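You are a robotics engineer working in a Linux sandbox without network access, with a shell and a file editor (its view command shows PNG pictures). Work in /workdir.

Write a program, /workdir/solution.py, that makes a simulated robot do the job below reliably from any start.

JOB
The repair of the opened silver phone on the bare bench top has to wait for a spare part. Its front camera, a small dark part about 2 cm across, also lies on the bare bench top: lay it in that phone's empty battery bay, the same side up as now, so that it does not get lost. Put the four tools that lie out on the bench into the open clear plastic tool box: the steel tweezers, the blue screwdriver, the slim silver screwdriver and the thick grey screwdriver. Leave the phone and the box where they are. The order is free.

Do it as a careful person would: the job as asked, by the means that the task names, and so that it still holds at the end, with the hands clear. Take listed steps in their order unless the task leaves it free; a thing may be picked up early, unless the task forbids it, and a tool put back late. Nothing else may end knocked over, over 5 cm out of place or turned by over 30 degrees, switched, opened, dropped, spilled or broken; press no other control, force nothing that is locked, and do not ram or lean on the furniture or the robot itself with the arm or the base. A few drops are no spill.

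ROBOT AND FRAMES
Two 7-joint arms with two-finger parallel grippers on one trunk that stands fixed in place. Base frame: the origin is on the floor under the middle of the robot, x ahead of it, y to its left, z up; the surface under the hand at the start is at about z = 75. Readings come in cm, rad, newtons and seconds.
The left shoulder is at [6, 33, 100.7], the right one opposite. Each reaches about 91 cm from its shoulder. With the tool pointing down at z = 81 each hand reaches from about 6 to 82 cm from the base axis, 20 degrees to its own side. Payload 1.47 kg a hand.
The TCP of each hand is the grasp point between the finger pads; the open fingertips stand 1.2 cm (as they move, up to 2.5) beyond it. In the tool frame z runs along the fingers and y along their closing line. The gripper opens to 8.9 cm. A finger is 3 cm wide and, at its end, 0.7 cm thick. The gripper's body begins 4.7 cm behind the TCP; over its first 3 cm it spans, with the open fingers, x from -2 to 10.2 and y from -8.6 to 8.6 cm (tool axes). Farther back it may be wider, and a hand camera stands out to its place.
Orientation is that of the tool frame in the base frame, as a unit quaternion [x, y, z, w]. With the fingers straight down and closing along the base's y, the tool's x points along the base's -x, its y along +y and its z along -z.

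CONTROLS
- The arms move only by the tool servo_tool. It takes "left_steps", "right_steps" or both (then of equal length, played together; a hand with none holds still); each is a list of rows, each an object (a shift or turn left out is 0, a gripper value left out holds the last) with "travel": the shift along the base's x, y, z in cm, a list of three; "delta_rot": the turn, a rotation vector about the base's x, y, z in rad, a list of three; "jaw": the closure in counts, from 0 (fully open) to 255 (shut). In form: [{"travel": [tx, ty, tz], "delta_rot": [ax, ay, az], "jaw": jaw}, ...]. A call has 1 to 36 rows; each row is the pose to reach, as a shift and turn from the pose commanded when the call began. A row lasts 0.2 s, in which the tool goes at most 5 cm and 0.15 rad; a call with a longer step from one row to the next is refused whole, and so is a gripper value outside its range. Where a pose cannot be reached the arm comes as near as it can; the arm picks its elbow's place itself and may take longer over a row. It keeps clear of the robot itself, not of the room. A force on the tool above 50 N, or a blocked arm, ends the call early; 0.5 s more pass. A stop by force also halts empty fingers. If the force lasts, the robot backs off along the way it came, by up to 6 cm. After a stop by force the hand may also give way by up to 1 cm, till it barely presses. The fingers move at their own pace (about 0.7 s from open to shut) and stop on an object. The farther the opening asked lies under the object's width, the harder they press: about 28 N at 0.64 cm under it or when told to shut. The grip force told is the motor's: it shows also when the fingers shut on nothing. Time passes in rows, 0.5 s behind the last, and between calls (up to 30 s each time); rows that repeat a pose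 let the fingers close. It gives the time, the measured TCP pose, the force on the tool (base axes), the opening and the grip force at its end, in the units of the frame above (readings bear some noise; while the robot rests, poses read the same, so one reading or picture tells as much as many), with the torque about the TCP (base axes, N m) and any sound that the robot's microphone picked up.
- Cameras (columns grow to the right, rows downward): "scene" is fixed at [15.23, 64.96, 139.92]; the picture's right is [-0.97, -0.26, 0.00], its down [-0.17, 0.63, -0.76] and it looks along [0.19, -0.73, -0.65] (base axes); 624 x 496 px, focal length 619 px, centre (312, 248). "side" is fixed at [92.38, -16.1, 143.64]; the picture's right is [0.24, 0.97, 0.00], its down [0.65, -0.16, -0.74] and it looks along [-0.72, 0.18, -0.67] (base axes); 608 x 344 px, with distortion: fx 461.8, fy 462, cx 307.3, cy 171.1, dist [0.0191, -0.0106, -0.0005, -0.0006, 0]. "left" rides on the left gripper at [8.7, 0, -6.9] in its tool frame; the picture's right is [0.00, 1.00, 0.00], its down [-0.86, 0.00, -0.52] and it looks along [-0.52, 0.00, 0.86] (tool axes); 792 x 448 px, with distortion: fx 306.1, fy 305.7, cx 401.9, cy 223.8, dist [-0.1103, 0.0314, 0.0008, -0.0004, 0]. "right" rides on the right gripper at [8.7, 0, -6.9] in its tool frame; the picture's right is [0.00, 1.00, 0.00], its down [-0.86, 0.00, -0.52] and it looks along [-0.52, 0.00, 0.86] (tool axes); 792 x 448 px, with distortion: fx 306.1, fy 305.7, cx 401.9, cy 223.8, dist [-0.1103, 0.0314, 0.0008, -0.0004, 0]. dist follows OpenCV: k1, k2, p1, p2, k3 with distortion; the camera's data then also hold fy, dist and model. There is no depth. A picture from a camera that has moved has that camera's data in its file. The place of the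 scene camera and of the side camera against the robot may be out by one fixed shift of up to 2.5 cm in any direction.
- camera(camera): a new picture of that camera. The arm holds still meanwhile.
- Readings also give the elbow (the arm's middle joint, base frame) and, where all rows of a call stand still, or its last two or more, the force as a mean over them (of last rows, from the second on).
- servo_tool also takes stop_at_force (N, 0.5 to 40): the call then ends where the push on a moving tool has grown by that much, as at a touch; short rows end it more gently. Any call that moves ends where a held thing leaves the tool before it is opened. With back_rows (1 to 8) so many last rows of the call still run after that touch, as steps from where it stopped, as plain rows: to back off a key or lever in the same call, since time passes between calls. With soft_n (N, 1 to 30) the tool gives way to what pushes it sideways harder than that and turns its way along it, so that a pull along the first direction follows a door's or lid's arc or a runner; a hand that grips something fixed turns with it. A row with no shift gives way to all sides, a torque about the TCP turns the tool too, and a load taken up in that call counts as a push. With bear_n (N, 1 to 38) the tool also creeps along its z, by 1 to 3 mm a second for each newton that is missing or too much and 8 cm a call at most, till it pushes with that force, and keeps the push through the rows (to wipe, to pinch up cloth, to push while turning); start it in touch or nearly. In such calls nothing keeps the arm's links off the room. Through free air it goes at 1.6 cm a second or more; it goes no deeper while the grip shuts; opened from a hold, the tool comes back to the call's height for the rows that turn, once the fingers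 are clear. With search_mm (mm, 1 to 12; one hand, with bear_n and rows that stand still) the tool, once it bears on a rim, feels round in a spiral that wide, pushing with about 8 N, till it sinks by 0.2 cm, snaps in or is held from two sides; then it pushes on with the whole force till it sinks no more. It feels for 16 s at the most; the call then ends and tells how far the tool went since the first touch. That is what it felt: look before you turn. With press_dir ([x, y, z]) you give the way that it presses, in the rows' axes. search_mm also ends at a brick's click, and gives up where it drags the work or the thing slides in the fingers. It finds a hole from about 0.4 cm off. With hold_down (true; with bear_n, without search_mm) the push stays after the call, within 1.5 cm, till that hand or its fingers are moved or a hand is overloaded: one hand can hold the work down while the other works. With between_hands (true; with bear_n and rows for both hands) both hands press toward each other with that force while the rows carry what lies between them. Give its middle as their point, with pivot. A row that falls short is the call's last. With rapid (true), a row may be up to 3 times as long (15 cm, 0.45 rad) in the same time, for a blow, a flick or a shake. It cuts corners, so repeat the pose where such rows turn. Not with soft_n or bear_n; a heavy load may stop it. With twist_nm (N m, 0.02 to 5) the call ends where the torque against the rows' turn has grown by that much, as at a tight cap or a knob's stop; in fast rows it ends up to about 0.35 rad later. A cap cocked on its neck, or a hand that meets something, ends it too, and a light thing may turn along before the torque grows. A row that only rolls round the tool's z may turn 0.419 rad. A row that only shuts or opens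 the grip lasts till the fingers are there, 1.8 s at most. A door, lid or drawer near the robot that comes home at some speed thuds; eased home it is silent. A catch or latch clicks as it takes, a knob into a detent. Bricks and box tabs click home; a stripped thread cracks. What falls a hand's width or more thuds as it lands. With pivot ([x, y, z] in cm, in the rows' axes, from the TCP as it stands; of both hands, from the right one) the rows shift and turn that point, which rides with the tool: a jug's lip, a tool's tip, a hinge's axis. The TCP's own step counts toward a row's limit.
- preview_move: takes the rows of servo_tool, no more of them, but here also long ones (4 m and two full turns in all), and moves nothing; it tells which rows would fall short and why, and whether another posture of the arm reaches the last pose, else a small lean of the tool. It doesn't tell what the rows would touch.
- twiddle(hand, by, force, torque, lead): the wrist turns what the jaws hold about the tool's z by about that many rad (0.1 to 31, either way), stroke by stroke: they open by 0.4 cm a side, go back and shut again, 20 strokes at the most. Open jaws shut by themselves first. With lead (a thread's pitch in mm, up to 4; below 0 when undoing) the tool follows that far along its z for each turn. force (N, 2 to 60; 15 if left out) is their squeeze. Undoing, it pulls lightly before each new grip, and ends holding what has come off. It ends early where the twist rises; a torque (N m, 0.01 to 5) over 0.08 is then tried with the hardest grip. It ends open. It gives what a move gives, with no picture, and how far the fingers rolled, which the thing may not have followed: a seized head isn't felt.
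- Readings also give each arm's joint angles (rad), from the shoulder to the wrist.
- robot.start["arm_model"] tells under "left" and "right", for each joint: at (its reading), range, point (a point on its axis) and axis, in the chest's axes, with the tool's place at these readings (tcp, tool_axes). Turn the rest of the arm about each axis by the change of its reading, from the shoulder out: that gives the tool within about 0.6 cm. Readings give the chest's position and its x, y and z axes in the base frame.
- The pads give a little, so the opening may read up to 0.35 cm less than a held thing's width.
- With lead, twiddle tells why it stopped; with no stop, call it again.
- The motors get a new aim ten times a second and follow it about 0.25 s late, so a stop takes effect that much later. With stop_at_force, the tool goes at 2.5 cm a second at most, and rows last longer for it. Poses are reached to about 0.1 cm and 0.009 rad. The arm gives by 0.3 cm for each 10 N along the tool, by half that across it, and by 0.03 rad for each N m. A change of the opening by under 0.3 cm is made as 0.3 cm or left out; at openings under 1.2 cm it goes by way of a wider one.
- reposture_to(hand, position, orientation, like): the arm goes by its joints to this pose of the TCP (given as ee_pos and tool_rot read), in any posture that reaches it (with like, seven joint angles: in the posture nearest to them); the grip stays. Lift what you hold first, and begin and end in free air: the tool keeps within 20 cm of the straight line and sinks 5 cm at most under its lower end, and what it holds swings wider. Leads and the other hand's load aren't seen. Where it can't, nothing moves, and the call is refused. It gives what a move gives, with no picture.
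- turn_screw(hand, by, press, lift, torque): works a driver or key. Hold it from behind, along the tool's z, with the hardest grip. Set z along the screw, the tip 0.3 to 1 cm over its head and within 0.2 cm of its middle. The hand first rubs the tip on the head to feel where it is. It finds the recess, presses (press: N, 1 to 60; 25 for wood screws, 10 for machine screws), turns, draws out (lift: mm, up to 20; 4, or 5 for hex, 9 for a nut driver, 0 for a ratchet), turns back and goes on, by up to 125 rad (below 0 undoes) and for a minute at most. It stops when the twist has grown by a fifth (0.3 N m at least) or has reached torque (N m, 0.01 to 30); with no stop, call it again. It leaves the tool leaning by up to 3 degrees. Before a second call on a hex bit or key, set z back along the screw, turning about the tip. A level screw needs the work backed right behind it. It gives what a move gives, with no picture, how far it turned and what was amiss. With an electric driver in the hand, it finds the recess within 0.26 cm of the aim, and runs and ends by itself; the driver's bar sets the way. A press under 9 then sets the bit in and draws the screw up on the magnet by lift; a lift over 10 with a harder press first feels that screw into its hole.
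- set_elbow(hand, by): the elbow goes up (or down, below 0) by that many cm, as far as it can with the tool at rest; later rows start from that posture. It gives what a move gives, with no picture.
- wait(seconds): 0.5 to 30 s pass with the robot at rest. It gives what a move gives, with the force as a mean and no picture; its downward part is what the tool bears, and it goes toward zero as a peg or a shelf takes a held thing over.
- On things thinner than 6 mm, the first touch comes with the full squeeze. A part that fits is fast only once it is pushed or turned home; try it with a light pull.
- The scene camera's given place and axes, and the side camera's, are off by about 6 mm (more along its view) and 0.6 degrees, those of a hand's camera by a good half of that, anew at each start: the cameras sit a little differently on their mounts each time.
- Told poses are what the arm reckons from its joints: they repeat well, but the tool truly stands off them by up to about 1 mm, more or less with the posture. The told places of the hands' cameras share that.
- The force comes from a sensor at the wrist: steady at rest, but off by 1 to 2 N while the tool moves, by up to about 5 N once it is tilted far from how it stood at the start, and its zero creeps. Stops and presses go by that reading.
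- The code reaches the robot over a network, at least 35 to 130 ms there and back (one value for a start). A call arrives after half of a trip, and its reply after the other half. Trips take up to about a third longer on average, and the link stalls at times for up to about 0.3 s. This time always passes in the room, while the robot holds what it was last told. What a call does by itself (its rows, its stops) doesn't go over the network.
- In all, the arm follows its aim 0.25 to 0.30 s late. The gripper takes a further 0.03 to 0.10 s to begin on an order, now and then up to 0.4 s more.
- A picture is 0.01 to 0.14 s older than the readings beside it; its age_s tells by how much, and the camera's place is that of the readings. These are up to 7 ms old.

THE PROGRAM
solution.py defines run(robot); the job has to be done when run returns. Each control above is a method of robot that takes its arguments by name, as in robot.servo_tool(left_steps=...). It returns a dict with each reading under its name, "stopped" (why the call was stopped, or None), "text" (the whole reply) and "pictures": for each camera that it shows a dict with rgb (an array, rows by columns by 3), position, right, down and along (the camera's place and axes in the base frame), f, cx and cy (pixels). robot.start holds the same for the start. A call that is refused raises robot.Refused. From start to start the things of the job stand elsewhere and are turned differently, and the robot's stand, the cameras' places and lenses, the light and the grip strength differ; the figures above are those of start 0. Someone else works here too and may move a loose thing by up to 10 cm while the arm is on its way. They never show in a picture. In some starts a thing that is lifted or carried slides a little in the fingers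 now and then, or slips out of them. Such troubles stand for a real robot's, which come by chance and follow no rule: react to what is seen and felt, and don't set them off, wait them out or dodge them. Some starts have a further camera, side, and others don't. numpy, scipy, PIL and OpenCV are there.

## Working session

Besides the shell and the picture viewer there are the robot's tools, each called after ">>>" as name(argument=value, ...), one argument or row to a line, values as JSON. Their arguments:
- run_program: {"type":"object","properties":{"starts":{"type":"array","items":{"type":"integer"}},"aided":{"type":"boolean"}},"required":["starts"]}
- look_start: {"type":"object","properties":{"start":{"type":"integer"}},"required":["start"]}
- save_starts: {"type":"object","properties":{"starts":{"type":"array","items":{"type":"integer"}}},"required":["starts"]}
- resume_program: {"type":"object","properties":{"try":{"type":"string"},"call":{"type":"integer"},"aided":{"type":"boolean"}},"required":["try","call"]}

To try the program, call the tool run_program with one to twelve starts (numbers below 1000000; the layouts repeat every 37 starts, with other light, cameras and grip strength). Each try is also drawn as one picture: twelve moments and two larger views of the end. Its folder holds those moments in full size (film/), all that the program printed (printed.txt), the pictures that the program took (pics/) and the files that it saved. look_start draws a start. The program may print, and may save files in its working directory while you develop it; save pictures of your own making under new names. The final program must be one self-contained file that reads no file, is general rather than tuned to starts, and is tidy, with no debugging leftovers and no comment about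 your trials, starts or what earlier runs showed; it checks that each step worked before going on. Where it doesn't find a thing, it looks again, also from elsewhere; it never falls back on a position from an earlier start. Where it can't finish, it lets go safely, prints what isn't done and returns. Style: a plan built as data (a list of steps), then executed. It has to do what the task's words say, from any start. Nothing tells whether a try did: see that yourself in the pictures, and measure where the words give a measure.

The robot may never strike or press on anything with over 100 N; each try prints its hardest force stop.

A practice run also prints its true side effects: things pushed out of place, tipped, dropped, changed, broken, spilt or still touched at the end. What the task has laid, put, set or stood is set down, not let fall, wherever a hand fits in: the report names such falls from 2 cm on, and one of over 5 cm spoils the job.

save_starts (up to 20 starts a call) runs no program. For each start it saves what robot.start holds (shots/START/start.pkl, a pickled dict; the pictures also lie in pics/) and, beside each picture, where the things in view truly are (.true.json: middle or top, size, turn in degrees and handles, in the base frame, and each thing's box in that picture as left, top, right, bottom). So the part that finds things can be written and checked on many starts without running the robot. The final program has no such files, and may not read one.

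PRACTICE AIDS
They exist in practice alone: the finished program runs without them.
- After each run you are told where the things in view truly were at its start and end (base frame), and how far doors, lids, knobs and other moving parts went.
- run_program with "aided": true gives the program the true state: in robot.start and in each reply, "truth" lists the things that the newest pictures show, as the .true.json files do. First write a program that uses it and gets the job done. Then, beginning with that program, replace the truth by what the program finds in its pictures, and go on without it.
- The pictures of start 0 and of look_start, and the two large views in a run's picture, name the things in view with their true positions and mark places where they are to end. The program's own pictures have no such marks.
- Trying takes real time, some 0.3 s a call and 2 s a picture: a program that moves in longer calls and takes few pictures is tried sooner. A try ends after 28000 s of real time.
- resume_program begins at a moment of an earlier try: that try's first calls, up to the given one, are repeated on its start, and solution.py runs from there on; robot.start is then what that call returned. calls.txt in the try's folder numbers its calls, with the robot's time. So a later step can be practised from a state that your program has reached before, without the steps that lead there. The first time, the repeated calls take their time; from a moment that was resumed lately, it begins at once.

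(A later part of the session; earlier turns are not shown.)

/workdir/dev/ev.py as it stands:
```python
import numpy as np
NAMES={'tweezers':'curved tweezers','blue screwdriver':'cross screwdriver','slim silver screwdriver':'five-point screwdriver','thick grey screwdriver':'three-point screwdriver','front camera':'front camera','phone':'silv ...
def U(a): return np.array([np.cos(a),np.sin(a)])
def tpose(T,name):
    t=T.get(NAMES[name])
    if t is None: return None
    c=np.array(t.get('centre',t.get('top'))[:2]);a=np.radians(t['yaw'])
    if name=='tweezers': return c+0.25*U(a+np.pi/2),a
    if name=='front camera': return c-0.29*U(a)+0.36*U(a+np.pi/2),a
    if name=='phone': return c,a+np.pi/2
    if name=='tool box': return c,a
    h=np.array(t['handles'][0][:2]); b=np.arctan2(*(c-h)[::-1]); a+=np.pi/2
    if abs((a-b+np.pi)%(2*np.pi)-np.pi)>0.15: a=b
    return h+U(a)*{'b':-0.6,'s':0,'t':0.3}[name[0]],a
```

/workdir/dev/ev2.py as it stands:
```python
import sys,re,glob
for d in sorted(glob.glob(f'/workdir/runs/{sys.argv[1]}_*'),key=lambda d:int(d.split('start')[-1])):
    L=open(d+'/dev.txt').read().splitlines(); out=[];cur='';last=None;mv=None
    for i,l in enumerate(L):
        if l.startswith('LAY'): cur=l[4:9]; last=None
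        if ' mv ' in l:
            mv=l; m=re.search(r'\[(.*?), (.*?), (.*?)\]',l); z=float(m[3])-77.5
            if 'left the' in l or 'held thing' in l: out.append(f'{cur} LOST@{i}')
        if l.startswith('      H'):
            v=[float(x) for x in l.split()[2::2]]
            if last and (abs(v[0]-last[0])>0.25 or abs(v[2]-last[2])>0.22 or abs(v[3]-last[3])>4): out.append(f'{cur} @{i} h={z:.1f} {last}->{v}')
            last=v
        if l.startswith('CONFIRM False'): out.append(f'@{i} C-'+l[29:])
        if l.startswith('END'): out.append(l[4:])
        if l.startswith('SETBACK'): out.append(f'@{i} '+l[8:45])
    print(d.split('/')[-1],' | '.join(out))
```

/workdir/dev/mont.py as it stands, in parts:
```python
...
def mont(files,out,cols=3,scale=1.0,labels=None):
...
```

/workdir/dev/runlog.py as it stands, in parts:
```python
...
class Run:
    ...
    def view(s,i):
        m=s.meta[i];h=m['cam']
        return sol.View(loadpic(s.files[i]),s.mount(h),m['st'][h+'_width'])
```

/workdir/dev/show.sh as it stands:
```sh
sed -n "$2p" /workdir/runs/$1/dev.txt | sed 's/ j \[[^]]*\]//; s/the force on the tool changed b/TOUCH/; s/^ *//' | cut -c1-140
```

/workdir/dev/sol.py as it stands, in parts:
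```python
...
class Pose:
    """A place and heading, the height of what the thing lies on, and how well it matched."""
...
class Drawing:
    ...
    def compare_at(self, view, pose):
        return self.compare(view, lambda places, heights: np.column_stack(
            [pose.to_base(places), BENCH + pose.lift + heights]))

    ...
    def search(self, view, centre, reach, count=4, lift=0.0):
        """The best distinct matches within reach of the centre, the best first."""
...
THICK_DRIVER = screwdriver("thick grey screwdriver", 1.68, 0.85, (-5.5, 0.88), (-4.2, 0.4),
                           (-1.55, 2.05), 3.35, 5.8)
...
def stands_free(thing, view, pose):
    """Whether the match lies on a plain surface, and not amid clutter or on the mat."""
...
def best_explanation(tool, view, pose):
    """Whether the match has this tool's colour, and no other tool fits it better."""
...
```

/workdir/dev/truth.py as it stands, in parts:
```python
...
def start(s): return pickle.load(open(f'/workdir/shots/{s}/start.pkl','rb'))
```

View /workdir/runs/012_start16/film.png

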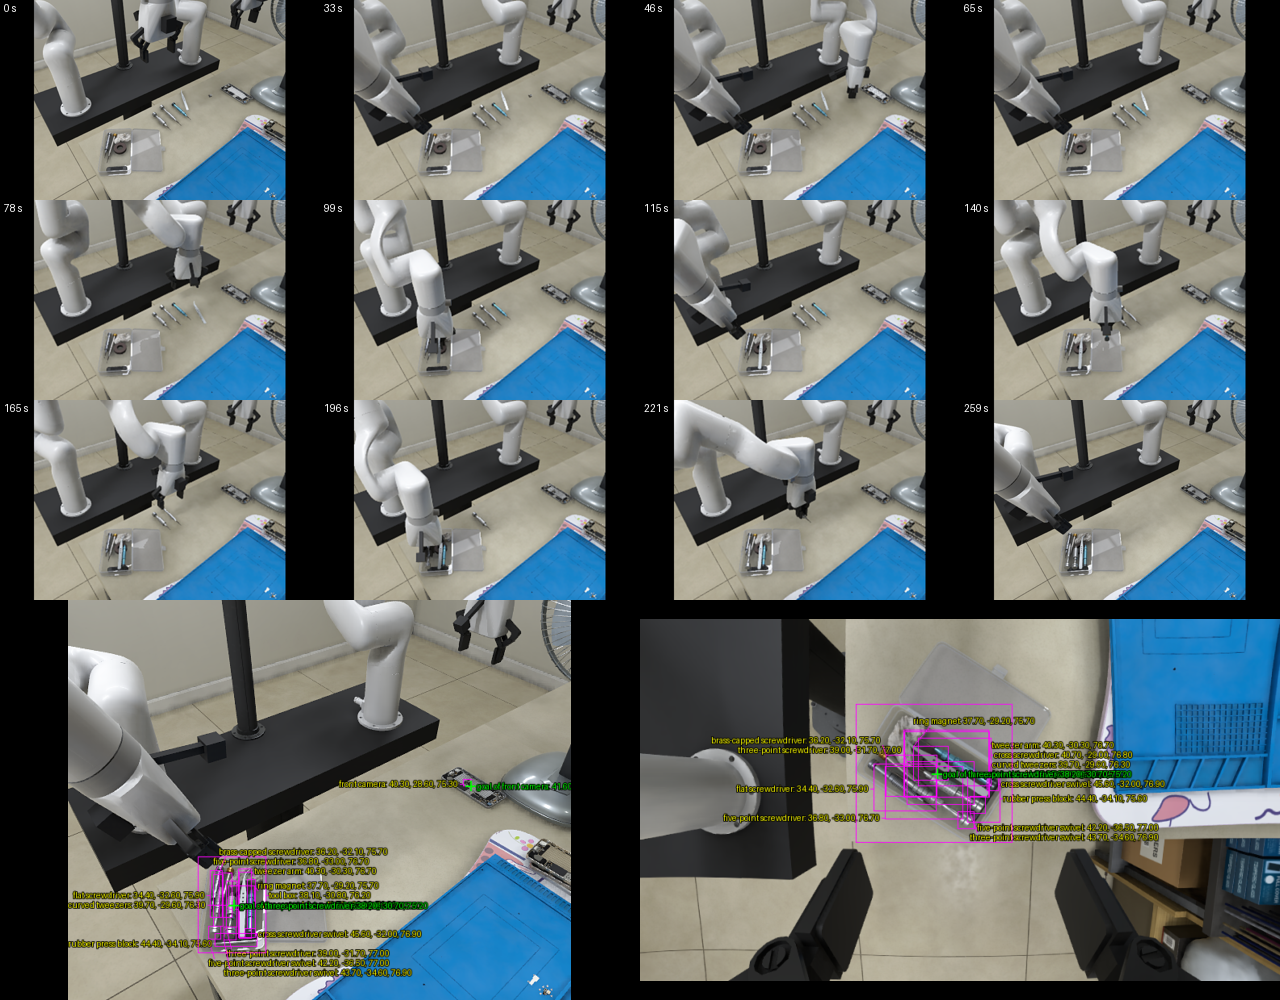

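>>> run_program(
  starts=[26,9,2,18],
  aided=true,
)

```text
start 26: the program ran to its end; ended at 660 s after 270 calls; force stops 0; side effects: none; picture: runs/013_start26/film.png
truly, at the start (base frame, cm): front camera middle [34.2, 13.3, 75.2], turned 154.0 degrees; silver housing battery bay top [41.6, 23.9, 75.1], turned -90.0 degrees; curved tweezers middle [45.1, 14.5, 75.1], turned 3.0 degrees; clear tool box top [32.3, -29.0, 75.2], turned 1.0 degrees; five-point screwdriver middle [36.2, -10.0, 75.6], turned -90.0 degrees; cross screwdriver middle [36.8, -5.0, 75.7], turned -91.0 degrees; three-point screwdriver middle [37.2, -14.9, 76.6], turned -91.0 degrees; fan rotor middle [54.7, 30.9, 115.6], turned to -0.2 degrees (shut 0.0, open 360.0); tweezer arm middle [44.1, 14.7, 75.5], turned to 3.2 degrees (shut 0.0, open 3.0); fan dial middle [51.6, 38.1, 95.1], turned to 0.0 degrees (shut 0.0, open 120.0); logic board middle [42.9, 22.1, 75.3], turned -90.0 degrees; rear camera middle [48.1, 20.9, 75.3], turned -90.0 degrees; tilting fan head middle [54.7, 33.9, 115.7], turned to -0.0 degrees (shut 0.0, open 30.0); opened phone middle [42.0, 23.0, 75.3], turned -90.0 degrees; speaker module middle [37.0, 21.0, 75.3], turned -90.0 degrees; speaker module middle [64.9, 10.6, 80.0], turned -85.0 degrees
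truly, at the end (base frame, cm): front camera middle [39.7, 24.3, 75.3], turned 179.0 degrees; silver housing battery bay top [41.6, 23.9, 75.1], turned -91.0 degrees; curved tweezers middle [32.2, -27.6, 76.3], turned 178.0 degrees; clear tool box top [32.4, -29.0, 75.2], turned 2.0 degrees; five-point screwdriver middle [32.5, -31.8, 76.6], turned 83.0 degrees; cross screwdriver middle [33.6, -26.3, 76.8], turned 92.0 degrees; three-point screwdriver middle [36.7, -14.5, 76.5], turned -88.0 degrees; five-point screwdriver swivel middle [39.0, -32.6, 76.1], turned to 77.5 degrees (shut 0.0, open 360.0); cross screwdriver swivel middle [39.3, -26.1, 76.9], turned to -0.5 degrees (shut 0.0, open 360.0); rubber press block middle [39.4, -28.3, 75.6], turned 2.0 degrees; tweezer arm middle [33.1, -27.9, 76.7], turned to 3.2 degrees (shut 0.0, open 3.0); tool box middle [32.4, -29.2, 76.2], turned 2.0 degrees; brass-capped screwdriver middle [31.5, -31.1, 75.7], turned -96.0 degrees; flat screwdriver middle [30.3, -32.6, 75.9], turned -92.0 degrees; ring magnet middle [31.1, -28.0, 75.7], turned 1.0 degrees; flat screwdriver swivel middle [25.0, -32.4, 75.9], turned to -0.0 degrees (shut 0.0, open 360.0)
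truly, parts that move: fan rotor turns from 0 (shut) to 360 (open) degrees: -0.2 at the start, -0.2 to -0.2 on the way, -0.2 at the end; tweezer arm turns from 0 (shut) to 3 (open) degrees: 3.2 at the start, -0 to 3.2 on the way, 3.2 at the end; fan dial turns from 0 (shut) to 120 (open) degrees: 0 at the start, 0 to 0 on the way, 0 at the end; tilting fan head turns from 0 (shut) to 30 (open) degrees: -0 at the start, -0 to -0 on the way, -0 at the end; three-point screwdriver swivel turns from 0 (shut) to 360 (open) degrees: -0 at the start, -0 to 13.4 on the way, 12.2 at the end; tool box lid turns from 0 (shut) to 188 (open) degrees: 188 at the start, 188 to 188 on the way, 188 at the end; flat screwdriver swivel turns from 0 (shut) to 360 (open) degrees: 0 at the start, -0.2 to 1.2 on the way, -0 at the end; brass-capped screwdriver swivel turns from 0 (shut) to 360 (open) degrees: -0.1 at the start, -5.2 to 2.1 on the way, -5.2 at the end
20 lines ['Not done: tweezers into the tool box.', 'Not done: thick grey screwdriver into the tool box.']

start 9: the program ran to its end; ended at 298 s after 129 calls; force stops 0; side effects: none; picture: runs/013_start9/film.png
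truly, at the start (base frame, cm): front camera middle [38.3, 10.4, 75.2], turned -42.0 degrees; silver housing battery bay top [41.6, 18.9, 75.1], turned -90.0 degrees; curved tweezers middle [47.4, 6.2, 75.1], turned 67.0 degrees; clear tool box top [40.5, -39.7, 75.2], turned 79.0 degrees; five-point screwdriver middle [36.2, -15.0, 75.6], turned -90.0 degrees; cross screwdriver middle [36.8, -10.0, 75.7], turned -91.0 degrees; three-point screwdriver middle [36.8, -20.0, 75.8], turned -90.0 degrees; fan rotor middle [54.7, 25.9, 115.6], turned to -0.2 degrees (shut 0.0, open 360.0); tilting fan head middle [54.7, 28.9, 115.7], turned to -0.0 degrees (shut 0.0, open 30.0); fan dial middle [51.6, 33.1, 95.1], turned to 0.0 degrees (shut 0.0, open 120.0); tweezer arm middle [46.8, 5.4, 75.5], turned to 3.2 degrees (shut 0.0, open 3.0); rear camera middle [48.1, 15.9, 75.3], turned -90.0 degrees; logic board middle [42.9, 17.1, 75.3], turned -90.0 degrees; opened phone middle [42.0, 18.0, 75.3], turned -90.0 degrees; speaker module middle [37.0, 16.0, 75.3], turned -90.0 degrees; speaker module middle [64.9, 5.6, 80.0], turned -85.0 degrees
truly, at the end (base frame, cm): front camera middle [39.5, 18.6, 75.3], turned -90.0 degrees; silver housing battery bay top [41.6, 18.9, 75.1], turned -90.0 degrees; curved tweezers middle [38.8, -38.8, 76.3], turned -103.0 degrees; clear tool box top [40.5, -39.6, 75.2], turned 80.0 degrees; five-point screwdriver middle [43.3, -40.4, 76.6], turned 163.0 degrees; cross screwdriver middle [37.9, -38.6, 76.8], turned 171.0 degrees; three-point screwdriver middle [40.7, -39.4, 77.0], turned 169.0 degrees; three-point screwdriver swivel middle [41.8, -33.9, 76.9], turned to -0.9 degrees (shut 0.0, open 360.0); cross screwdriver swivel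 middle [38.9, -33.0, 76.9], turned to -36.0 degrees (shut 0.0, open 360.0); tweezer arm middle [39.3, -37.9, 76.7], turned to 3.2 degrees (shut 0.0, open 3.0); five-point screwdriver swivel middle [45.3, -34.2, 76.1], turned to 74.0 degrees (shut 0.0, open 360.0); rubber press block middle [41.2, -32.6, 75.6], turned 80.0 degrees; tool box middle [40.6, -39.7, 76.2], turned 80.0 degrees; ring magnet middle [39.2, -40.6, 75.7], turned 79.0 degrees; brass-capped screwdriver middle [42.5, -41.0, 75.7], turned -20.0 degrees; flat screwdriver middle [43.7, -42.5, 75.9], turned -16.0 degrees
truly, parts that move: fan rotor turns from 0 (shut) to 360 (open) degrees: -0.2 at the start, -0.2 to -0.2 on the way, -0.2 at the end; tilting fan head turns from 0 (shut) to 30 (open) degrees: -0 at the start, -0 to -0 on the way, -0 at the end; fan dial turns from 0 (shut) to 120 (open) degrees: 0 at the start, 0 to 0 on the way, 0 at the end; tweezer arm turns from 0 (shut) to 3 (open) degrees: 3.2 at the start, -0 to 3.2 on the way, 3.2 at the end; three-point screwdriver swivel turns from 0 (shut) to 360 (open) degrees: -0 at the start, -1.6 to -0 on the way, -0.9 at the end; five-point screwdriver swivel turns from 0 (shut) to 360 (open) degrees: 0.1 at the start, -0.3 to 74 on the way, 74 at the end; tool box lid turns from 0 (shut) to 188 (open) degrees: 188 at the start, 188 to 188 on the way, 188 at the end; cross screwdriver swivel turns from 0 (shut) to 360 (open) degrees: 0.1 at the start, -47.1 to 0.1 on the way, -36 at the end
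1 lines []

start 2: the program ran to its end; ended at 273 s after 122 calls; force stops 0; side effects: none; picture: runs/013_start2/film.png
truly, at the start (base frame, cm): front camera middle [39.1, 16.0, 75.2], turned -26.0 degrees; silver housing battery bay top [41.6, 23.9, 75.1], turned -90.0 degrees; curved tweezers middle [45.6, 5.7, 75.1], turned 80.0 degrees; clear tool box top [44.3, -27.9, 75.2], turned 71.0 degrees; five-point screwdriver middle [36.2, -10.0, 75.6], turned -90.0 degrees; cross screwdriver middle [36.8, -5.0, 75.7], turned -91.0 degrees; three-point screwdriver middle [37.2, -14.0, 75.8], turned -97.0 degrees; fan rotor middle [54.7, 30.9, 115.6], turned to -0.2 degrees (shut 0.0, open 360.0); fan dial middle [51.6, 38.1, 95.1], turned to 0.0 degrees (shut 0.0, open 120.0); tilting fan head middle [54.7, 33.9, 115.7], turned to -0.0 degrees (shut 0.0, open 30.0); logic board middle [42.9, 22.1, 75.3], turned -90.0 degrees; opened phone middle [42.0, 23.0, 75.3], turned -90.0 degrees; speaker module middle [37.0, 21.0, 75.3], turned -90.0 degrees; rear camera middle [48.1, 20.9, 75.3], turned -90.0 degrees; tweezer arm middle [45.2, 4.8, 75.5], turned to 3.2 degrees (shut 0.0, open 3.0); table fan middle [55.1, 37.4, 93.5], turned -90.0 degrees
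truly, at the end (base frame, cm): front camera middle [40.3, 23.6, 75.3], turned -1.0 degrees; silver housing battery bay top [41.6, 23.9, 75.1], turned -90.0 degrees; curved tweezers middle [42.9, -26.6, 76.3], turned -110.0 degrees; clear tool box top [44.3, -27.8, 75.2], turned 71.0 degrees; five-point screwdriver middle [47.0, -28.7, 76.6], turned 149.0 degrees; cross screwdriver middle [42.1, -25.8, 76.8], turned 161.0 degrees; three-point screwdriver middle [45.0, -26.8, 77.0], turned 159.0 degrees; brass-capped screwdriver swivel middle [43.2, -34.8, 75.8], turned to -0.4 degrees (shut 0.0, open 360.0); flat screwdriver swivel middle [44.9, -36.0, 75.9], turned to -0.1 degrees (shut 0.0, open 360.0); cotton wad middle [40.7, -32.4, 75.8]; flat screwdriver middle [47.0, -31.0, 75.9], turned -23.0 degrees; brass-capped screwdriver middle [46.0, -29.4, 75.7], turned -27.0 degrees; ring magnet middle [42.9, -28.6, 75.7], turned 70.0 degrees; tweezer arm middle [43.5, -25.8, 76.7], turned to 3.2 degrees (shut 0.0, open 3.0); tool box middle [44.4, -27.9, 76.2], turned 71.0 degrees; tool box lid middle [34.6, -24.5, 76.1], turned to 188.0 degrees (shut 0.0, open 188.0)
truly, parts that move: fan rotor turns from 0 (shut) to 360 (open) degrees: -0.2 at the start, -0.2 to -0.2 on the way, -0.2 at the end; fan dial turns from 0 (shut) to 120 (open) degrees: 0 at the start, 0 to 0 on the way, 0 at the end; tilting fan head turns from 0 (shut) to 30 (open) degrees: -0 at the start, -0 to -0 on the way, -0 at the end; tweezer arm turns from 0 (shut) to 3 (open) degrees: 3.2 at the start, -0 to 3.2 on the way, 3.2 at the end; three-point screwdriver swivel turns from 0 (shut) to 360 (open) degrees: 0 at the start, -0.3 to 2.3 on the way, 0.2 at the end; five-point screwdriver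 swivel turns from 0 (shut) to 360 (open) degrees: 0.1 at the start, -23.5 to 32.6 on the way, 32.6 at the end; tool box lid turns from 0 (shut) to 188 (open) degrees: 188 at the start, 188 to 188 on the way, 188 at the end; cross screwdriver swivel turns from 0 (shut) to 360 (open) degrees: 0.1 at the start, -1.1 to 0.8 on the way, 0 at the end
1 lines []

start 18: the program ran to its end; ended at 85 s after 72 calls; force stops 0; side effects: none; picture: runs/013_start18/film.png
truly, at the start (base frame, cm): front camera middle [37.7, 8.6, 75.2], turned 154.0 degrees; silver housing battery bay top [41.6, 18.9, 75.1], turned -90.0 degrees; curved tweezers middle [42.4, -1.0, 75.1], turned 175.0 degrees; clear tool box top [42.1, -38.2, 75.2], turned 26.0 degrees; five-point screwdriver middle [36.2, -15.0, 75.6], turned -90.0 degrees; cross screwdriver middle [36.8, -10.0, 75.7], turned -91.0 degrees; three-point screwdriver middle [36.8, -20.0, 75.8], turned -90.0 degrees; fan rotor middle [54.7, 25.9, 115.6], turned to -0.2 degrees (shut 0.0, open 360.0); tweezer arm middle [43.3, -1.3, 75.5], turned to 3.2 degrees (shut 0.0, open 3.0); rear camera middle [48.1, 15.9, 75.3], turned -90.0 degrees; logic board middle [42.9, 17.1, 75.3], turned -90.0 degrees; fan dial middle [51.6, 33.1, 95.1], turned to 0.0 degrees (shut 0.0, open 120.0); opened phone middle [42.0, 18.0, 75.3], turned -90.0 degrees; speaker module middle [37.0, 16.0, 75.3], turned -90.0 degrees; speaker module middle [64.9, 5.6, 80.0], turned -85.0 degrees; tilting fan head middle [54.7, 28.9, 115.7], turned to -0.0 degrees (shut 0.0, open 30.0)
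truly, at the end (base frame, cm): front camera middle [39.8, 19.2, 75.3], turned 179.0 degrees; silver housing battery bay top [41.6, 18.9, 75.1], turned -90.0 degrees; curved tweezers middle [42.4, -1.0, 75.1], turned 175.0 degrees; clear tool box top [42.1, -38.2, 75.2], turned 26.0 degrees; five-point screwdriver middle [36.2, -15.0, 75.6], turned -90.0 degrees; cross screwdriver middle [36.8, -10.0, 75.7], turned -91.0 degrees; three-point screwdriver middle [36.8, -20.0, 75.8], turned -90.0 degrees; ring magnet middle [40.5, -37.8, 75.7], turned 26.0 degrees; tool box middle [42.1, -38.3, 76.2], turned 26.0 degrees; brass-capped screwdriver middle [42.2, -40.5, 75.7], turned -72.0 degrees; cotton wad middle [36.4, -38.9, 75.9]; tool box lid middle [37.5, -29.0, 76.2], turned to 188.0 degrees (shut 0.0, open 188.0); rubber press block middle [48.2, -34.6, 75.6], turned 27.0 degrees; flat screwdriver middle [41.7, -42.3, 75.9], turned -67.0 degrees; brass-capped screwdriver swivel middle [36.4, -42.4, 75.8], turned to -0.1 degrees (shut 0.0, open 360.0); flat screwdriver swivel middle [36.8, -44.4, 75.9], turned to 0.0 degrees (shut 0.0, open 360.0)
truly, parts that move: fan rotor turns from 0 (shut) to 360 (open) degrees: -0.2 at the start, -0.2 to -0.2 on the way, -0.2 at the end; tweezer arm turns from 0 (shut) to 3 (open) degrees: 3.2 at the start, 3.2 to 3.2 on the way, 3.2 at the end; fan dial turns from 0 (shut) to 120 (open) degrees: 0 at the start, 0 to 0 on the way, 0 at the end; tilting fan head turns from 0 (shut) to 30 (open) degrees: -0 at the start, -0 to -0 on the way, -0 at the end; tool box lid turns from 0 (shut) to 188 (open) degrees: 188 at the start, 188 to 188 on the way, 188 at the end; brass-capped screwdriver swivel turns from 0 (shut) to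 360 (open) degrees: -0.1 at the start, -0.1 to -0.1 on the way, -0.1 at the end; flat screwdriver swivel turns from 0 (shut) to 360 (open) degrees: 0 at the start, 0 to 0 on the way, 0 at the end; cross screwdriver swivel turns from 0 (shut) to 360 (open) degrees: 0.1 at the start, 0.1 to 0.1 on the way, 0.1 at the end
54 lines ['Not done: tweezers into the tool box.', 'Not done: blue screwdriver into the tool box.', 'Not done: slim silver screwdriver into the tool box.', 'Not done: thick grey screwdriver into the tool box.']
```

```bash
cd /workdir && python3 dev/ev2.py 013 | cut -c1-900; bash dev/show.sh 013_start18 1,24; bash dev/show.sh 013_start18 50,66
```

```text
013_start2 @193 the thick grey screwdriver first had  | front -1.6 0.1 -1 z 75.3 t 0 | tweez 0.7 1.5 179 z 76.3 t 2 | blue  2.8 2.8 -180 z 76.8 t 89 | slim  1.4 -3.0 168 z 76.6 t 94 | thick 2.0 -0.3 178 z 77.0 t 91
013_start9 @40 the fingers did not close on the fron | @45 C-[-3.2 -8. ] -43 z 75.2 tilt 0 | front -1.7 -0.0 -90 z 75.3 t 0 | tweez 0.5 1.6 177 z 76.3 t 2 | blue  2.2 2.7 -179 z 76.8 t 89 | slim  1.0 -3.1 173 z 76.6 t 95 | thick 1.2 -0.2 179 z 77.0 t 91
013_start18 @43 the right hand fell short of its aim | @46 the right hand fell short of its aim | @49 the right hand fell short of its aim | @52 the right hand fell short of its aim | @55 the right hand fell short of its aim | @58 the right hand fell short of its aim | @61 the right hand fell short of its aim | @64 the right hand fell short of its aim | @67 the right hand fell short of its aim | @70 the right hand fell short of its aim | @73 the right hand fell short of its aim | @76 the right hand fell short of its aim | @79 the right hand fell short of its aim | @82 the right hand fell short of its aim | @85 the right hand fell short of its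 aim | @88 the right hand fell short of its aim | @91 the right hand fell short of its aim | @94 the right hand fell short of its aim | @97 the right hand fell short of its aim | @100 the right hand fell short of its aim | @103 the right hand fell sh
013_start26 @180 the thick grey screwdriver could not  | @185 C-[ 3.9 14.3] 0 z 76.5 tilt 90 | @197 the thick grey screwdriver could not  | @202 C-[ 3.9 14.3] 0 z 76.5 tilt 90 | @214 the thick grey screwdriver could not  | @219 C-[ 3.9 14.3] 0 z 76.5 tilt 90 | @231 the thick grey screwdriver could not  | @236 C-[ 3.9 14.3] 0 z 76.5 tilt 90 | @248 the thick grey screwdriver could not  | @253 C-[ 3.9 14.3] 0 z 76.5 tilt 90 | @265 the thick grey screwdriver could not  | @270 C-[ 3.9 14.3] 0 z 76.5 tilt 90 | @290 the tweezers could not be found again | @295 C-[-0.2  1.2] 176 z 76.3 tilt 2 | @323 the tweezers could not be found again | @329 C-[-0.2  1.2] 176 z 76.3 tilt 2 | @356 the tweezers could not be found again | @361 C-[-0.2  1.2] 176 z 76.3 tilt 2 | @389 the tweezers could not be found again | @395 C-[-0.2  1.2] 176 z 76.3 tilt 2 | @423 the tweezers could not be found again | @429 C-[-
find phone 25 (41.51,18.95,-1) l=0.0 s=0.79  err(-0.09,0.05,-0.7)
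find front camera 25 (37.67,8.26,153) l=0.0 s=0.95  err(0.17,-0.05,-0.6)
mv 6.8 l [23.91, 46.03, 96.45] yaw 90 w 8.87 g 0.0 F [0.2, -0.1, 0.1] 
mv 9.8 r [42.14, -35.25, 99.97] yaw -74 w 8.87 g 0.2 F [0.0, 0.0, 0.3] 
LAY front camera
mv 14.0 l [40.56, 18.91, 83.52] yaw 90 w 8.87 g 0.0 F [0.1, -0.1, -0.1] 
pic 0 inspect:front camera
find phone 2 (41.59,18.93,-1) l=0.0 s=0.76  err(-0.01,0.03,-1.0)
mv 16.6 l [37.65, 8.26, 83.52] yaw 63 w 8.87 g 0.1 F [0.3, -0.3, 0.4] 
pic 1 pick:front camera
find front camera 2 (37.72,8.13,156) l=0.0 s=0.84  err(0.06,0.05,2.1)
mv 18.2 l [37.67, 8.26, 83.52] yaw 63 w 2.75 g 0.0 F [0.1, -0.1, -0.1] 
mv 19.4 l [37.71, 8.1, 80.28] yaw 66 w 2.75 g 0.2 F [0.2, 0.0, 0.1] 
pic 2 pick:front camera
mv 21.6 l [37.74, 8.11, 78.14] yaw 66 w 2.75 g 0.0 F [0.0, 0.1, 0.2] 
mv 24.0 l [37.7, 8.24, 77.45] yaw 66 w 2.75 g 0.1 F [0.3, -0.1, 0.6]  TOUCH
mv 27.1 l [37.8, 8.17, 77.59] yaw 66 w 1.04 g 27.5 F [-0.4, 0.3, 2.6] 
H slide -0.02 side 0.01 dz 0.11 tilt 1
mv 28.2 l [37.75, 8.18, 78.84] yaw 66 w 1.04 g 27.2 F [0.2, 0.0, -0.1] 
T front camera [37.7, 8.6, 76.5] 156.0 1
H slide -0.07 side -0.00 dz 0.16 tilt 1
mv 30.8 l [39.97, 19.04, 79.03] yaw 89 w 1.04 g 27.0 F [0.1, -0.2, 0.0] 
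T front camera [39.7, 19.3, 76.6] 179.0 1
H slide -0.02 side 0.10 dz 0.07 tilt 1
SETBACK the right hand fell short of its aim
LAY tweezers
mv 48.0 r [42.14, -35.25, 99.97] yaw -73 w 8.87 g 0.1 F [0.1, -0.2, 0.6] 
SETBACK the right hand fell short of its aim
LAY tweezers
mv 48.8 r [42.14, -35.25, 99.97] yaw -73 w 8.87 g 0.1 F [0.2, -0.3, 0.5] 
SETBACK the right hand fell short of its aim
LAY tweezers
mv 49.6 r [42.14, -35.25, 99.97] yaw -73 w 8.87 g 0.1 F [0.0, -0.3, 0.5] 
SETBACK the right hand fell short of its aim
LAY blue screwdriver
mv 50.5 r [42.14, -35.25, 99.97] yaw -73 w 8.87 g 0.1 F [0.0, -0.3, 0.5] 
SETBACK the right hand fell short of its aim
LAY blue screwdriver
mv 51.3 r [42.14, -35.26, 99.97] yaw -73 w 8.87 g 0.0 F [0.0, -0.3, 0.7] 
SETBACK the right hand fell short of its aim
LAY blue screwdriver
```

```bash
cd /workdir && sed -n '4p;42,43p' runs/013_start18/dev.txt; head -12 runs/013_start18/calls.txt | cut -c1-400; python3 - <<'E'
import pickle,numpy as np
for n in range(27):
    s=pickle.load(open(f'shots/{n}/start.pkl','rb'))
    print(n,s['right_ee_pos'],np.round(s['right_joint angles'],1),s['left_ee_pos'],np.round(s['left_joint angles'],1))
print([ (j['range']) for j in s['arm_model']['right']['joints']] if isinstance(s['arm_model']['right'],dict) and 'joints' in s['arm_model']['right'] else s['arm_model']['right'])
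E
```

```text
    mv 9.8 r [42.14, -35.25, 99.97] yaw -74 w 8.87 g 0.2 F [0.0, 0.0, 0.3] j [-2.4, -1.7, 0.8, 2.0, 1.3, 2.7, 3.1] 
    mv 44.7 l [23.9, 45.95, 96.49] yaw 90 w 8.87 g 0.0 F [0.2, -0.1, 0.1] j [-0.1, -1.0, -0.4, 2.7, -0.3, 1.4, -1.8] 
    mv 45.5 r [42.14, -35.25, 99.96] yaw -73 w 8.87 g 0.0 F [0.1, -0.2, 0.5] j [-2.4, -1.7, 0.8, 2.0, 1.3, 2.7, 3.1] 
1 6.8 s servo_tool
2 9.8 s servo_tool
3 14.0 s servo_tool
4 14.1 s camera
5 16.6 s servo_tool
6 16.6 s camera
7 18.2 s servo_tool
8 19.4 s servo_tool
9 19.5 s camera
10 21.6 s servo_tool
11 24.0 s servo_tool
12 27.1 s servo_tool
0 [43.54, -15.51, 99.81] [ 1.4 -0.3 -0.9  2.2 -0.3  1.2 -2.5] [40.34, 22.66, 109.5] [ 0.9 -0.5 -0.5  2.1 -0.2  1.5 -2.6]
1 [40.44, -22.45, 109.5] [ 1.4 -0.6 -0.8  2.  -0.4  1.6 -2.4] [44.95, 11.0, 98.52] [ 0.5 -0.1  0.   2.1  0.   1.1 -2.6]
2 [35.97, -15.44, 108.86] [ 1.  -0.5 -0.4  2.1 -0.2  1.5 -2.4] [42.49, 18.42, 102.2] [ 0.7 -0.3 -0.3  2.2 -0.1  1.3 -2.7]
3 [41.56, -20.41, 105.2] [ 1.4 -0.6 -0.8  2.1 -0.4  1.4 -2.4] [44.39, 13.09, 100.38] [ 0.7 -0.2 -0.3  2.1 -0.   1.2 -2.6]
4 [42.64, -18.01, 105.77] [ 1.5 -0.5 -0.9  2.1 -0.4  1.4 -2.4] [43.53, 15.79, 106.76] [ 0.7 -0.2 -0.2  2.  -0.1  1.4 -2.7]
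5 [43.81, -14.81, 105.01] [ 1.5 -0.3 -0.9  2.  -0.3  1.4 -2.5] [43.06, 17.08, 102.97] [ 0.7 -0.3 -0.3  2.1 -0.1  1.3 -2.7]
6 [41.48, -20.51, 104.46] [ 1.4 -0.6 -0.8  2.1 -0.4  1.4 -2.4] [44.66, 12.06, 104.42] [ 0.7 -0.1 -0.2  2.  -0.   1.3 -2.6]
7 [36.1, -15.04, 109.48] [ 1.  -0.5 -0.4  2.1 -0.2  1.5 -2.4] [43.26, 16.6, 106.21] [ 0.7 -0.3 -0.2  2.  -0.1  1.4 -2.7]
8 [39.27, -24.44, 109.48] [ 1.3 -0.7 -0.7  2.1 -0.4  1.6 -2.4] [45.11, 10.24, 101.59] [ 0.5 -0.1  0.   2.   0.   1.2 -2.6]
9 [43.2, -24.32, 107.38] [ 1.6 -0.8 -0.9  2.  -0.6  1.6 -2.4] [45.14, 10.19, 103.16] [ 0.5 -0.1  0.   2.   0.   1.3 -2.6]
10 [42.58, -18.11, 103.59] [ 1.4 -0.5 -0.9  2.1 -0.4  1.4 -2.4] [38.1, 8.97, 108.25] [ 0.9 -0.3 -0.2  2.  -0.1  1.4 -2.5]
11 [37.67, -27.02, 108.73] [ 1.3 -0.8 -0.7  2.2 -0.5  1.6 -2.4] [38.54, 6.8, 106.73] [ 0.6 -0.2  0.1  2.   0.   1.4 -2.5]
12 [42.64, -18.02, 102.23] [ 1.4 -0.5 -0.9  2.2 -0.4  1.3 -2.4] [47.7, 19.83, 99.67] [ 0.6 -0.1 -0.3  2.1 -0.   1.2 -2.8]
13 [44.14, -13.88, 101.47] [ 1.  -0.2 -0.5  2.1 -0.1  1.2 -2.6] [39.67, 23.84, 109.45] [ 0.6 -0.5 -0.3  2.1 -0.1  1.5 -2.8]
14 [43.45, -33.93, 99.72] [ 1.2 -0.7 -1.   2.3 -0.6  1.4 -2.6] [38.59, 6.35, 106.7] [ 0.6 -0.2  0.1  2.   0.   1.4 -2.5]
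15 [44.5, -29.46, 101.93] [ 1.2 -0.5 -0.9  2.2 -0.4  1.3 -2.7] [38.89, 4.86, 106.93] [ 0.6 -0.2  0.1  1.9  0.   1.4 -2.4]
16 [37.15, -12.51, 107.11] [ 1.1 -0.4 -0.4  2.1 -0.2  1.4 -2.4] [40.83, 21.83, 109.49] [ 0.9 -0.4 -0.5  2.  -0.2  1.5 -2.6]
17 [44.17, -13.73, 103.94] [ 1.5 -0.3 -0.9  2.  -0.2  1.3 -2.5] [45.88, 27.32, 98.59] [ 1.  -0.3 -0.7  2.2 -0.2  1.2 -2.8]
18 [42.56, -32.18, 106.69] [-1.1 -0.7  0.8  2.1  0.5  1.5  2.7] [45.71, 7.31, 99.91] [ 0.5 -0.   0.1  2.   0.   1.2 -2.6]
19 [40.69, -22.04, 109.12] [ 1.4 -0.6 -0.8  2.  -0.4  1.6 -2.4] [37.04, 12.77, 108.06] [ 1.1 -0.4 -0.4  2.1 -0.2  1.4 -2.4]
20 [39.96, -23.35, 106.75] [ 1.3 -0.7 -0.8  2.1 -0.4  1.5 -2.4] [35.68, 16.18, 109.5] [ 1.  -0.5 -0.4  2.1 -0.2  1.5 -2.4]
21 [40.25, -22.83, 103.03] [ 1.3 -0.7 -0.8  2.2 -0.5  1.4 -2.4] [45.24, 9.77, 105.15] [ 0.5 -0.1  0.   1.9  0.   1.3 -2.6]
22 [41.77, -19.8, 107.52] [ 1.4 -0.5 -0.8  2.  -0.4  1.5 -2.4] [42.19, 19.11, 104.06] [ 0.7 -0.3 -0.3  2.1 -0.1  1.3 -2.7]
23 [47.33, -23.25, 98.84] [ 1.3 -0.3 -1.   2.1 -0.3  1.2 -2.7] [43.74, 15.41, 103.83] [ 0.7 -0.2 -0.2  2.1 -0.1  1.3 -2.7]
24 [38.12, -26.33, 109.5] [ 1.3 -0.8 -0.7  2.1 -0.5  1.6 -2.4] [45.24, 9.86, 100.52] [ 0.5 -0.1  0.1  2.   0.   1.2 -2.6]
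25 [42.86, -17.42, 105.29] [ 1.5 -0.5 -0.9  2.1 -0.4  1.4 -2.4] [42.2, 19.0, 108.47] [ 0.7 -0.3 -0.2  2.  -0.1  1.4 -2.7]
26 [41.26, -20.95, 108.98] [ 1.4 -0.6 -0.8  2.  -0.4  1.5 -2.4] [43.98, 14.28, 100.55] [ 0.7 -0.2 -0.2  2.1 -0.   1.2 -2.6]
{'at': [1.38649, -0.56374, -0.77685, 2.0258, -0.38554, 1.5406, -2.43648], 'range': [[-3.05433, 3.05433], [-2.02458, 2.05949], [-3.05433, 3.05433], [-0.05236, 3.15905], [-3.05433, 3.05433], [-1.65806, 3.10669], [-3.05433, 3.05433]], 'point': [[6.0, -33.0, 0.0], [6.0, -33.0, 0.0], [3.13, -48.39, 24.77], [7.33, -45.95, 26.77], [35.44, -25.84, 32.95], [35.44, -25.84, 32.95], [41.25, -20.92, 23.26]], 'axis': [[0.0, 0.0, 1.0], [-0.9831, 0.1833, 0.0], [-0.0979, -0.5253, 0.8453], [-0.5925, 0.7132, 0.3746], [0.7613, 0.6478, -0.0292], [-0.6481, 0.7616, -0.0014], [0.0017, -0.0004, -1.0]], 'slides': [False, False, False, False, False, False, False], 'tcp': [41.27, -20.93, 8.28], 'tool_axes': [[-1.0, 0.0, -0.0017], [0.0, 1.0, -0.0004], [0.0017, -0.0004, -1.0]]}
```

```bash
cd /workdir && grep -n "thick\|pic " runs/013_start26/dev.txt | sed -n '1,6p' | cut -c1-150; bash dev/show.sh 013_start26 172,197; bash dev/show.sh 013_start26 271,290; cat dev/runlog.py dev/mont.py
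```

```text
5:  pic 0 survey:
12:  find thick grey screwdriver 25 (36.17,-14.75,-8) l=0.7 s=0.58  err(-0.13,0.16,-6.6)
14:  pic 1 survey:
21:  find thick grey screwdriver 25 (35.90,-15.35,7) l=0.9 s=0.61  err(-0.40,-0.45,8.3)
25:  pic 2 inspect:front camera
28:  pic 3 pick:front camera
pic 22 inspect:slim silver screwdriver
find tool box 2 (32.35,-29.16,1) l=0.0 s=0.59  err(-0.06,-0.16,-0.5)
outcome_at_box True None 
CONFIRM True true in holder [ 1.3 -2.9] 171 z 76.6 tilt 94
LAY thick grey screwdriver
mv 204.8 r [35.91, -15.31, 83.51] yaw -173 w 8.88 g 0.0 F [-0.1, -0.4, 0.3] 
pic 23 pick:thick grey screwdriver
find thick grey screwdriver 2 None  TRUE (35.80,-14.59,2) l=0.0 s=0.00
find thick grey screwdriver 13 None  TRUE (35.80,-14.59,2) l=0.0 s=0.00
SETBACK the thick grey screwdriver could not be found again
mv 212.9 r [32.2, -34.89, 93.0] yaw -90 w 8.88 g 0.1 F [-0.3, 0.0, 0.2] 
pic 24 inspect:thick grey screwdriver
find tool box 2 (32.35,-29.22,1) l=0.0 s=0.59  err(-0.06,-0.22,-0.5)
outcome_at_box False None 
CONFIRM False true in holder [ 3.9 14.3] 0 z 76.5 tilt 90
LAY thick grey screwdriver
mv 216.1 r [42.14, -36.02, 98.53] yaw -90 w 8.88 g 0.0 F [-0.2, -0.2, 0.1] 
pic 25 survey:thick grey screwdriver
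find thick grey screwdriver 25 (35.75,-14.58,-0) l=0.6 s=0.59  err(-0.05,0.01,-2.2)
mv 221.6 r [41.97, 1.85, 99.39] yaw -90 w 8.88 g 0.0 F [-0.6, -0.3, 0.6] 
pic 26 survey:thick grey screwdriver
find thick grey screwdriver 25 (35.58,-14.93,5) l=0.8 s=0.60  err(-0.23,-0.33,3.1)
mv 227.1 r [35.56, -14.95, 83.5] yaw -175 w 8.88 g 0.0 F [0.0, -0.6, 0.2] 
pic 27 pick:thick grey screwdriver
find thick grey screwdriver 2 None  TRUE (35.80,-14.59,2) l=0.0 s=0.00
find thick grey screwdriver 13 None  TRUE (35.80,-14.59,2) l=0.0 s=0.00
CONFIRM False true in holder [ 3.9 14.3] 0 z 76.5 tilt 90
mv 330.6 r [42.05, 1.94, 99.49] yaw -90 w 8.88 g 0.0 F [-0.6, -0.3, 0.3] 
pic 45 survey:thick grey screwdriver
find front camera 25 None  TRUE (39.98,23.93,179) l=0.0 s=0.00
find tweezers 25 (32.36,-15.41,-178) l=0.8 s=0.55  err(0.27,-12.44,3.8)
find blue screwdriver 25 None  TRUE (35.20,-26.28,182) l=0.0 s=0.00
find slim silver screwdriver 25 None  TRUE (33.80,-31.90,173) l=0.0 s=0.00
find thick grey screwdriver 25 (35.59,-14.92,5) l=0.8 s=0.59  err(-0.22,-0.32,3.0)
mv 340.8 r [42.02, -35.96, 98.48] yaw -90 w 8.88 g 0.1 F [-0.5, -0.6, 0.8] 
pic 46 survey:thick grey screwdriver
find front camera 25 None  TRUE (39.98,23.93,179) l=0.0 s=0.00
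find tweezers 25 None  TRUE (32.19,-27.85,178) l=0.0 s=0.00
find blue screwdriver 25 None  TRUE (35.20,-26.28,182) l=0.0 s=0.00
find slim silver screwdriver 25 None  TRUE (33.80,-31.90,173) l=0.0 s=0.00
find thick grey screwdriver 25 (35.74,-14.61,-0) l=0.6 s=0.59  err(-0.06,-0.02,-2.1)
LAY tweezers
mv 349.5 r [32.41, -15.45, 83.49] yaw -179 w 8.88 g 0.1 F [0.3, -0.7, -0.1] 
pic 47 pick:tweezers
find tweezers 2 None  TRUE (32.19,-27.85,178) l=0.0 s=0.00
find tweezers 13 None  TRUE (32.19,-27.85,178) l=0.0 s=0.00
import pickle,glob,numpy as np
from geo import loadpic
import sol
class Run:
    def __init__(s,d):
        s.d=d if d.startswith('/') else '/workdir/runs/'+d
        s.meta=pickle.load(open(s.d+'/meta.pkl','rb'))
        s.files=[f for f in sorted(glob.glob(s.d+'/pics/*.png')) if '/000_' not in f]
        assert len(s.files)==len(s.meta),(d,len(s.files),len(s.meta))
        s.M={}
    def mount(s,h):
        if h not in s.M:
            ps=[s.d+f'/pics/000_{h}.png']+[f for f,m in zip(s.files,s.meta) if m['cam']==h and m['st'][h+'_width']>8.73]
            s.M[h]=sol.fit_mount([loadpic(f) for f in ps[:4]])
        return s.M[h]
    def view(s,i):
        m=s.meta[i];h=m['cam']
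        return sol.View(loadpic(s.files[i]),s.mount(h),m['st'][h+'_width'])
import sys,cv2,numpy as np
def mont(files,out,cols=3,scale=1.0,labels=None):
    ims=[]
    for i,f in enumerate(files):
        im=cv2.imread(f) if isinstance(f,str) else f.copy()
        if im is None: continue
        if scale!=1: im=cv2.resize(im,None,fx=scale,fy=scale,interpolation=cv2.INTER_AREA if scale<1 else cv2.INTER_CUBIC)
        lab=labels[i] if labels else (f.replace('/workdir/','') if isinstance(f,str) else str(i))
        cv2.putText(im,str(lab),(4,14),cv2.FONT_HERSHEY_SIMPLEX,0.45,(0,0,255),1)
        ims.append(im)
    h=max(i.shape[0] for i in ims);w=max(i.shape[1] for i in ims)
    rows=(len(ims)+cols-1)//cols
    M=np.zeros((rows*h,cols*w,3),np.uint8)
    for k,i in enumerate(ims):
        M[k//cols*h:k//cols*h+i.shape[0],k%cols*w:k%cols*w+i.shape[1]]=i
    cv2.imwrite(out,M)
if __name__=='__main__':
    mont(sys.argv[4:],sys.argv[1],int(sys.argv[2]),float(sys.argv[3]))
```

```bash
cd /workdir/dev && cat > t11.py <<'E'
from runlog import *
from sol import *
from mont import mont
from ev import tpose
R=Run('013_start26')
mont([R.files[i] for i in (23,25,26,47)],'/workdir/pics/m.png',2,0.9)
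for i in (23,25,26):
    v=R.view(i); T=R.meta[i]['T']; box=Pose(*tpose(T,'tool box')); P=Pose(*tpose(T,THICK_DRIVER.name))
    print(i,P)
    for l in (0,0.7):
      for p in THICK_DRIVER.drawing.search(v,P.xy,2,3,l):
        print('  ',np.round(p.xy,1),round(np.degrees(p.yaw)),p.lift,round(p.score,2),stands_free(THICK_DRIVER,v,p),best_explanation(THICK_DRIVER,v,p),np.round(THICK_DRIVER.drawing.compare_at(v,p)[1],2))
E
python3 t11.py
```

```text
23 Pose(xy=array([ 35.79981725, -14.58953015]), yaw=np.float64(0.03490658503988664), lift=0.0, score=0.0)
   [ 35.3 -14.4] 1 0 0.49 True False 1.0
   [ 35.1 -14.6] -172 0 0.42 True False 1.0
   [ 36.3 -15.6] 142 0 0.2 True False 1.0
   [ 35.5 -14.5] 3 0.7 0.54 True False 1.0
   [ 35.5 -14.6] -173 0.7 0.42 True False 1.0
   [ 36.7 -15.7] 140 0.7 0.2 True False 1.0
25 Pose(xy=array([ 35.79981725, -14.58953015]), yaw=np.float64(0.03490658503988664), lift=0.0, score=0.0)
   [ 35.7 -14.3] 0 0 0.6 True True 1.0
   [ 35.5 -14.1] 174 0 0.4 True False 1.0
   [ 36.7 -15.1] 139 0 0.18 True False 1.0
   [ 35.8 -14.6] 0 0.7 0.59 True True 1.0
   [ 35.5 -14.5] 174 0.7 0.39 True False 1.0
   [ 38.1 -14.6] 171 0.7 0.28 True False 1.0
26 Pose(xy=array([ 35.79981725, -14.58953015]), yaw=np.float64(0.03490658503988664), lift=0.0, score=0.0)
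   [ 35.4 -15.4] 5 0 0.6 True True 1.0
   [ 35.3 -15.6] -173 0 0.42 True False 1.0
   [ 36.2 -15.4] -20 0 0.27 True False 1.0
   [ 35.6 -15. ] 5 0.7 0.6 True True 1.0
   [ 35.3 -15.2] -173 0.7 0.41 True False 1.0
   [ 36.5 -15.1] 142 0.7 0.23 True False 1.0
```

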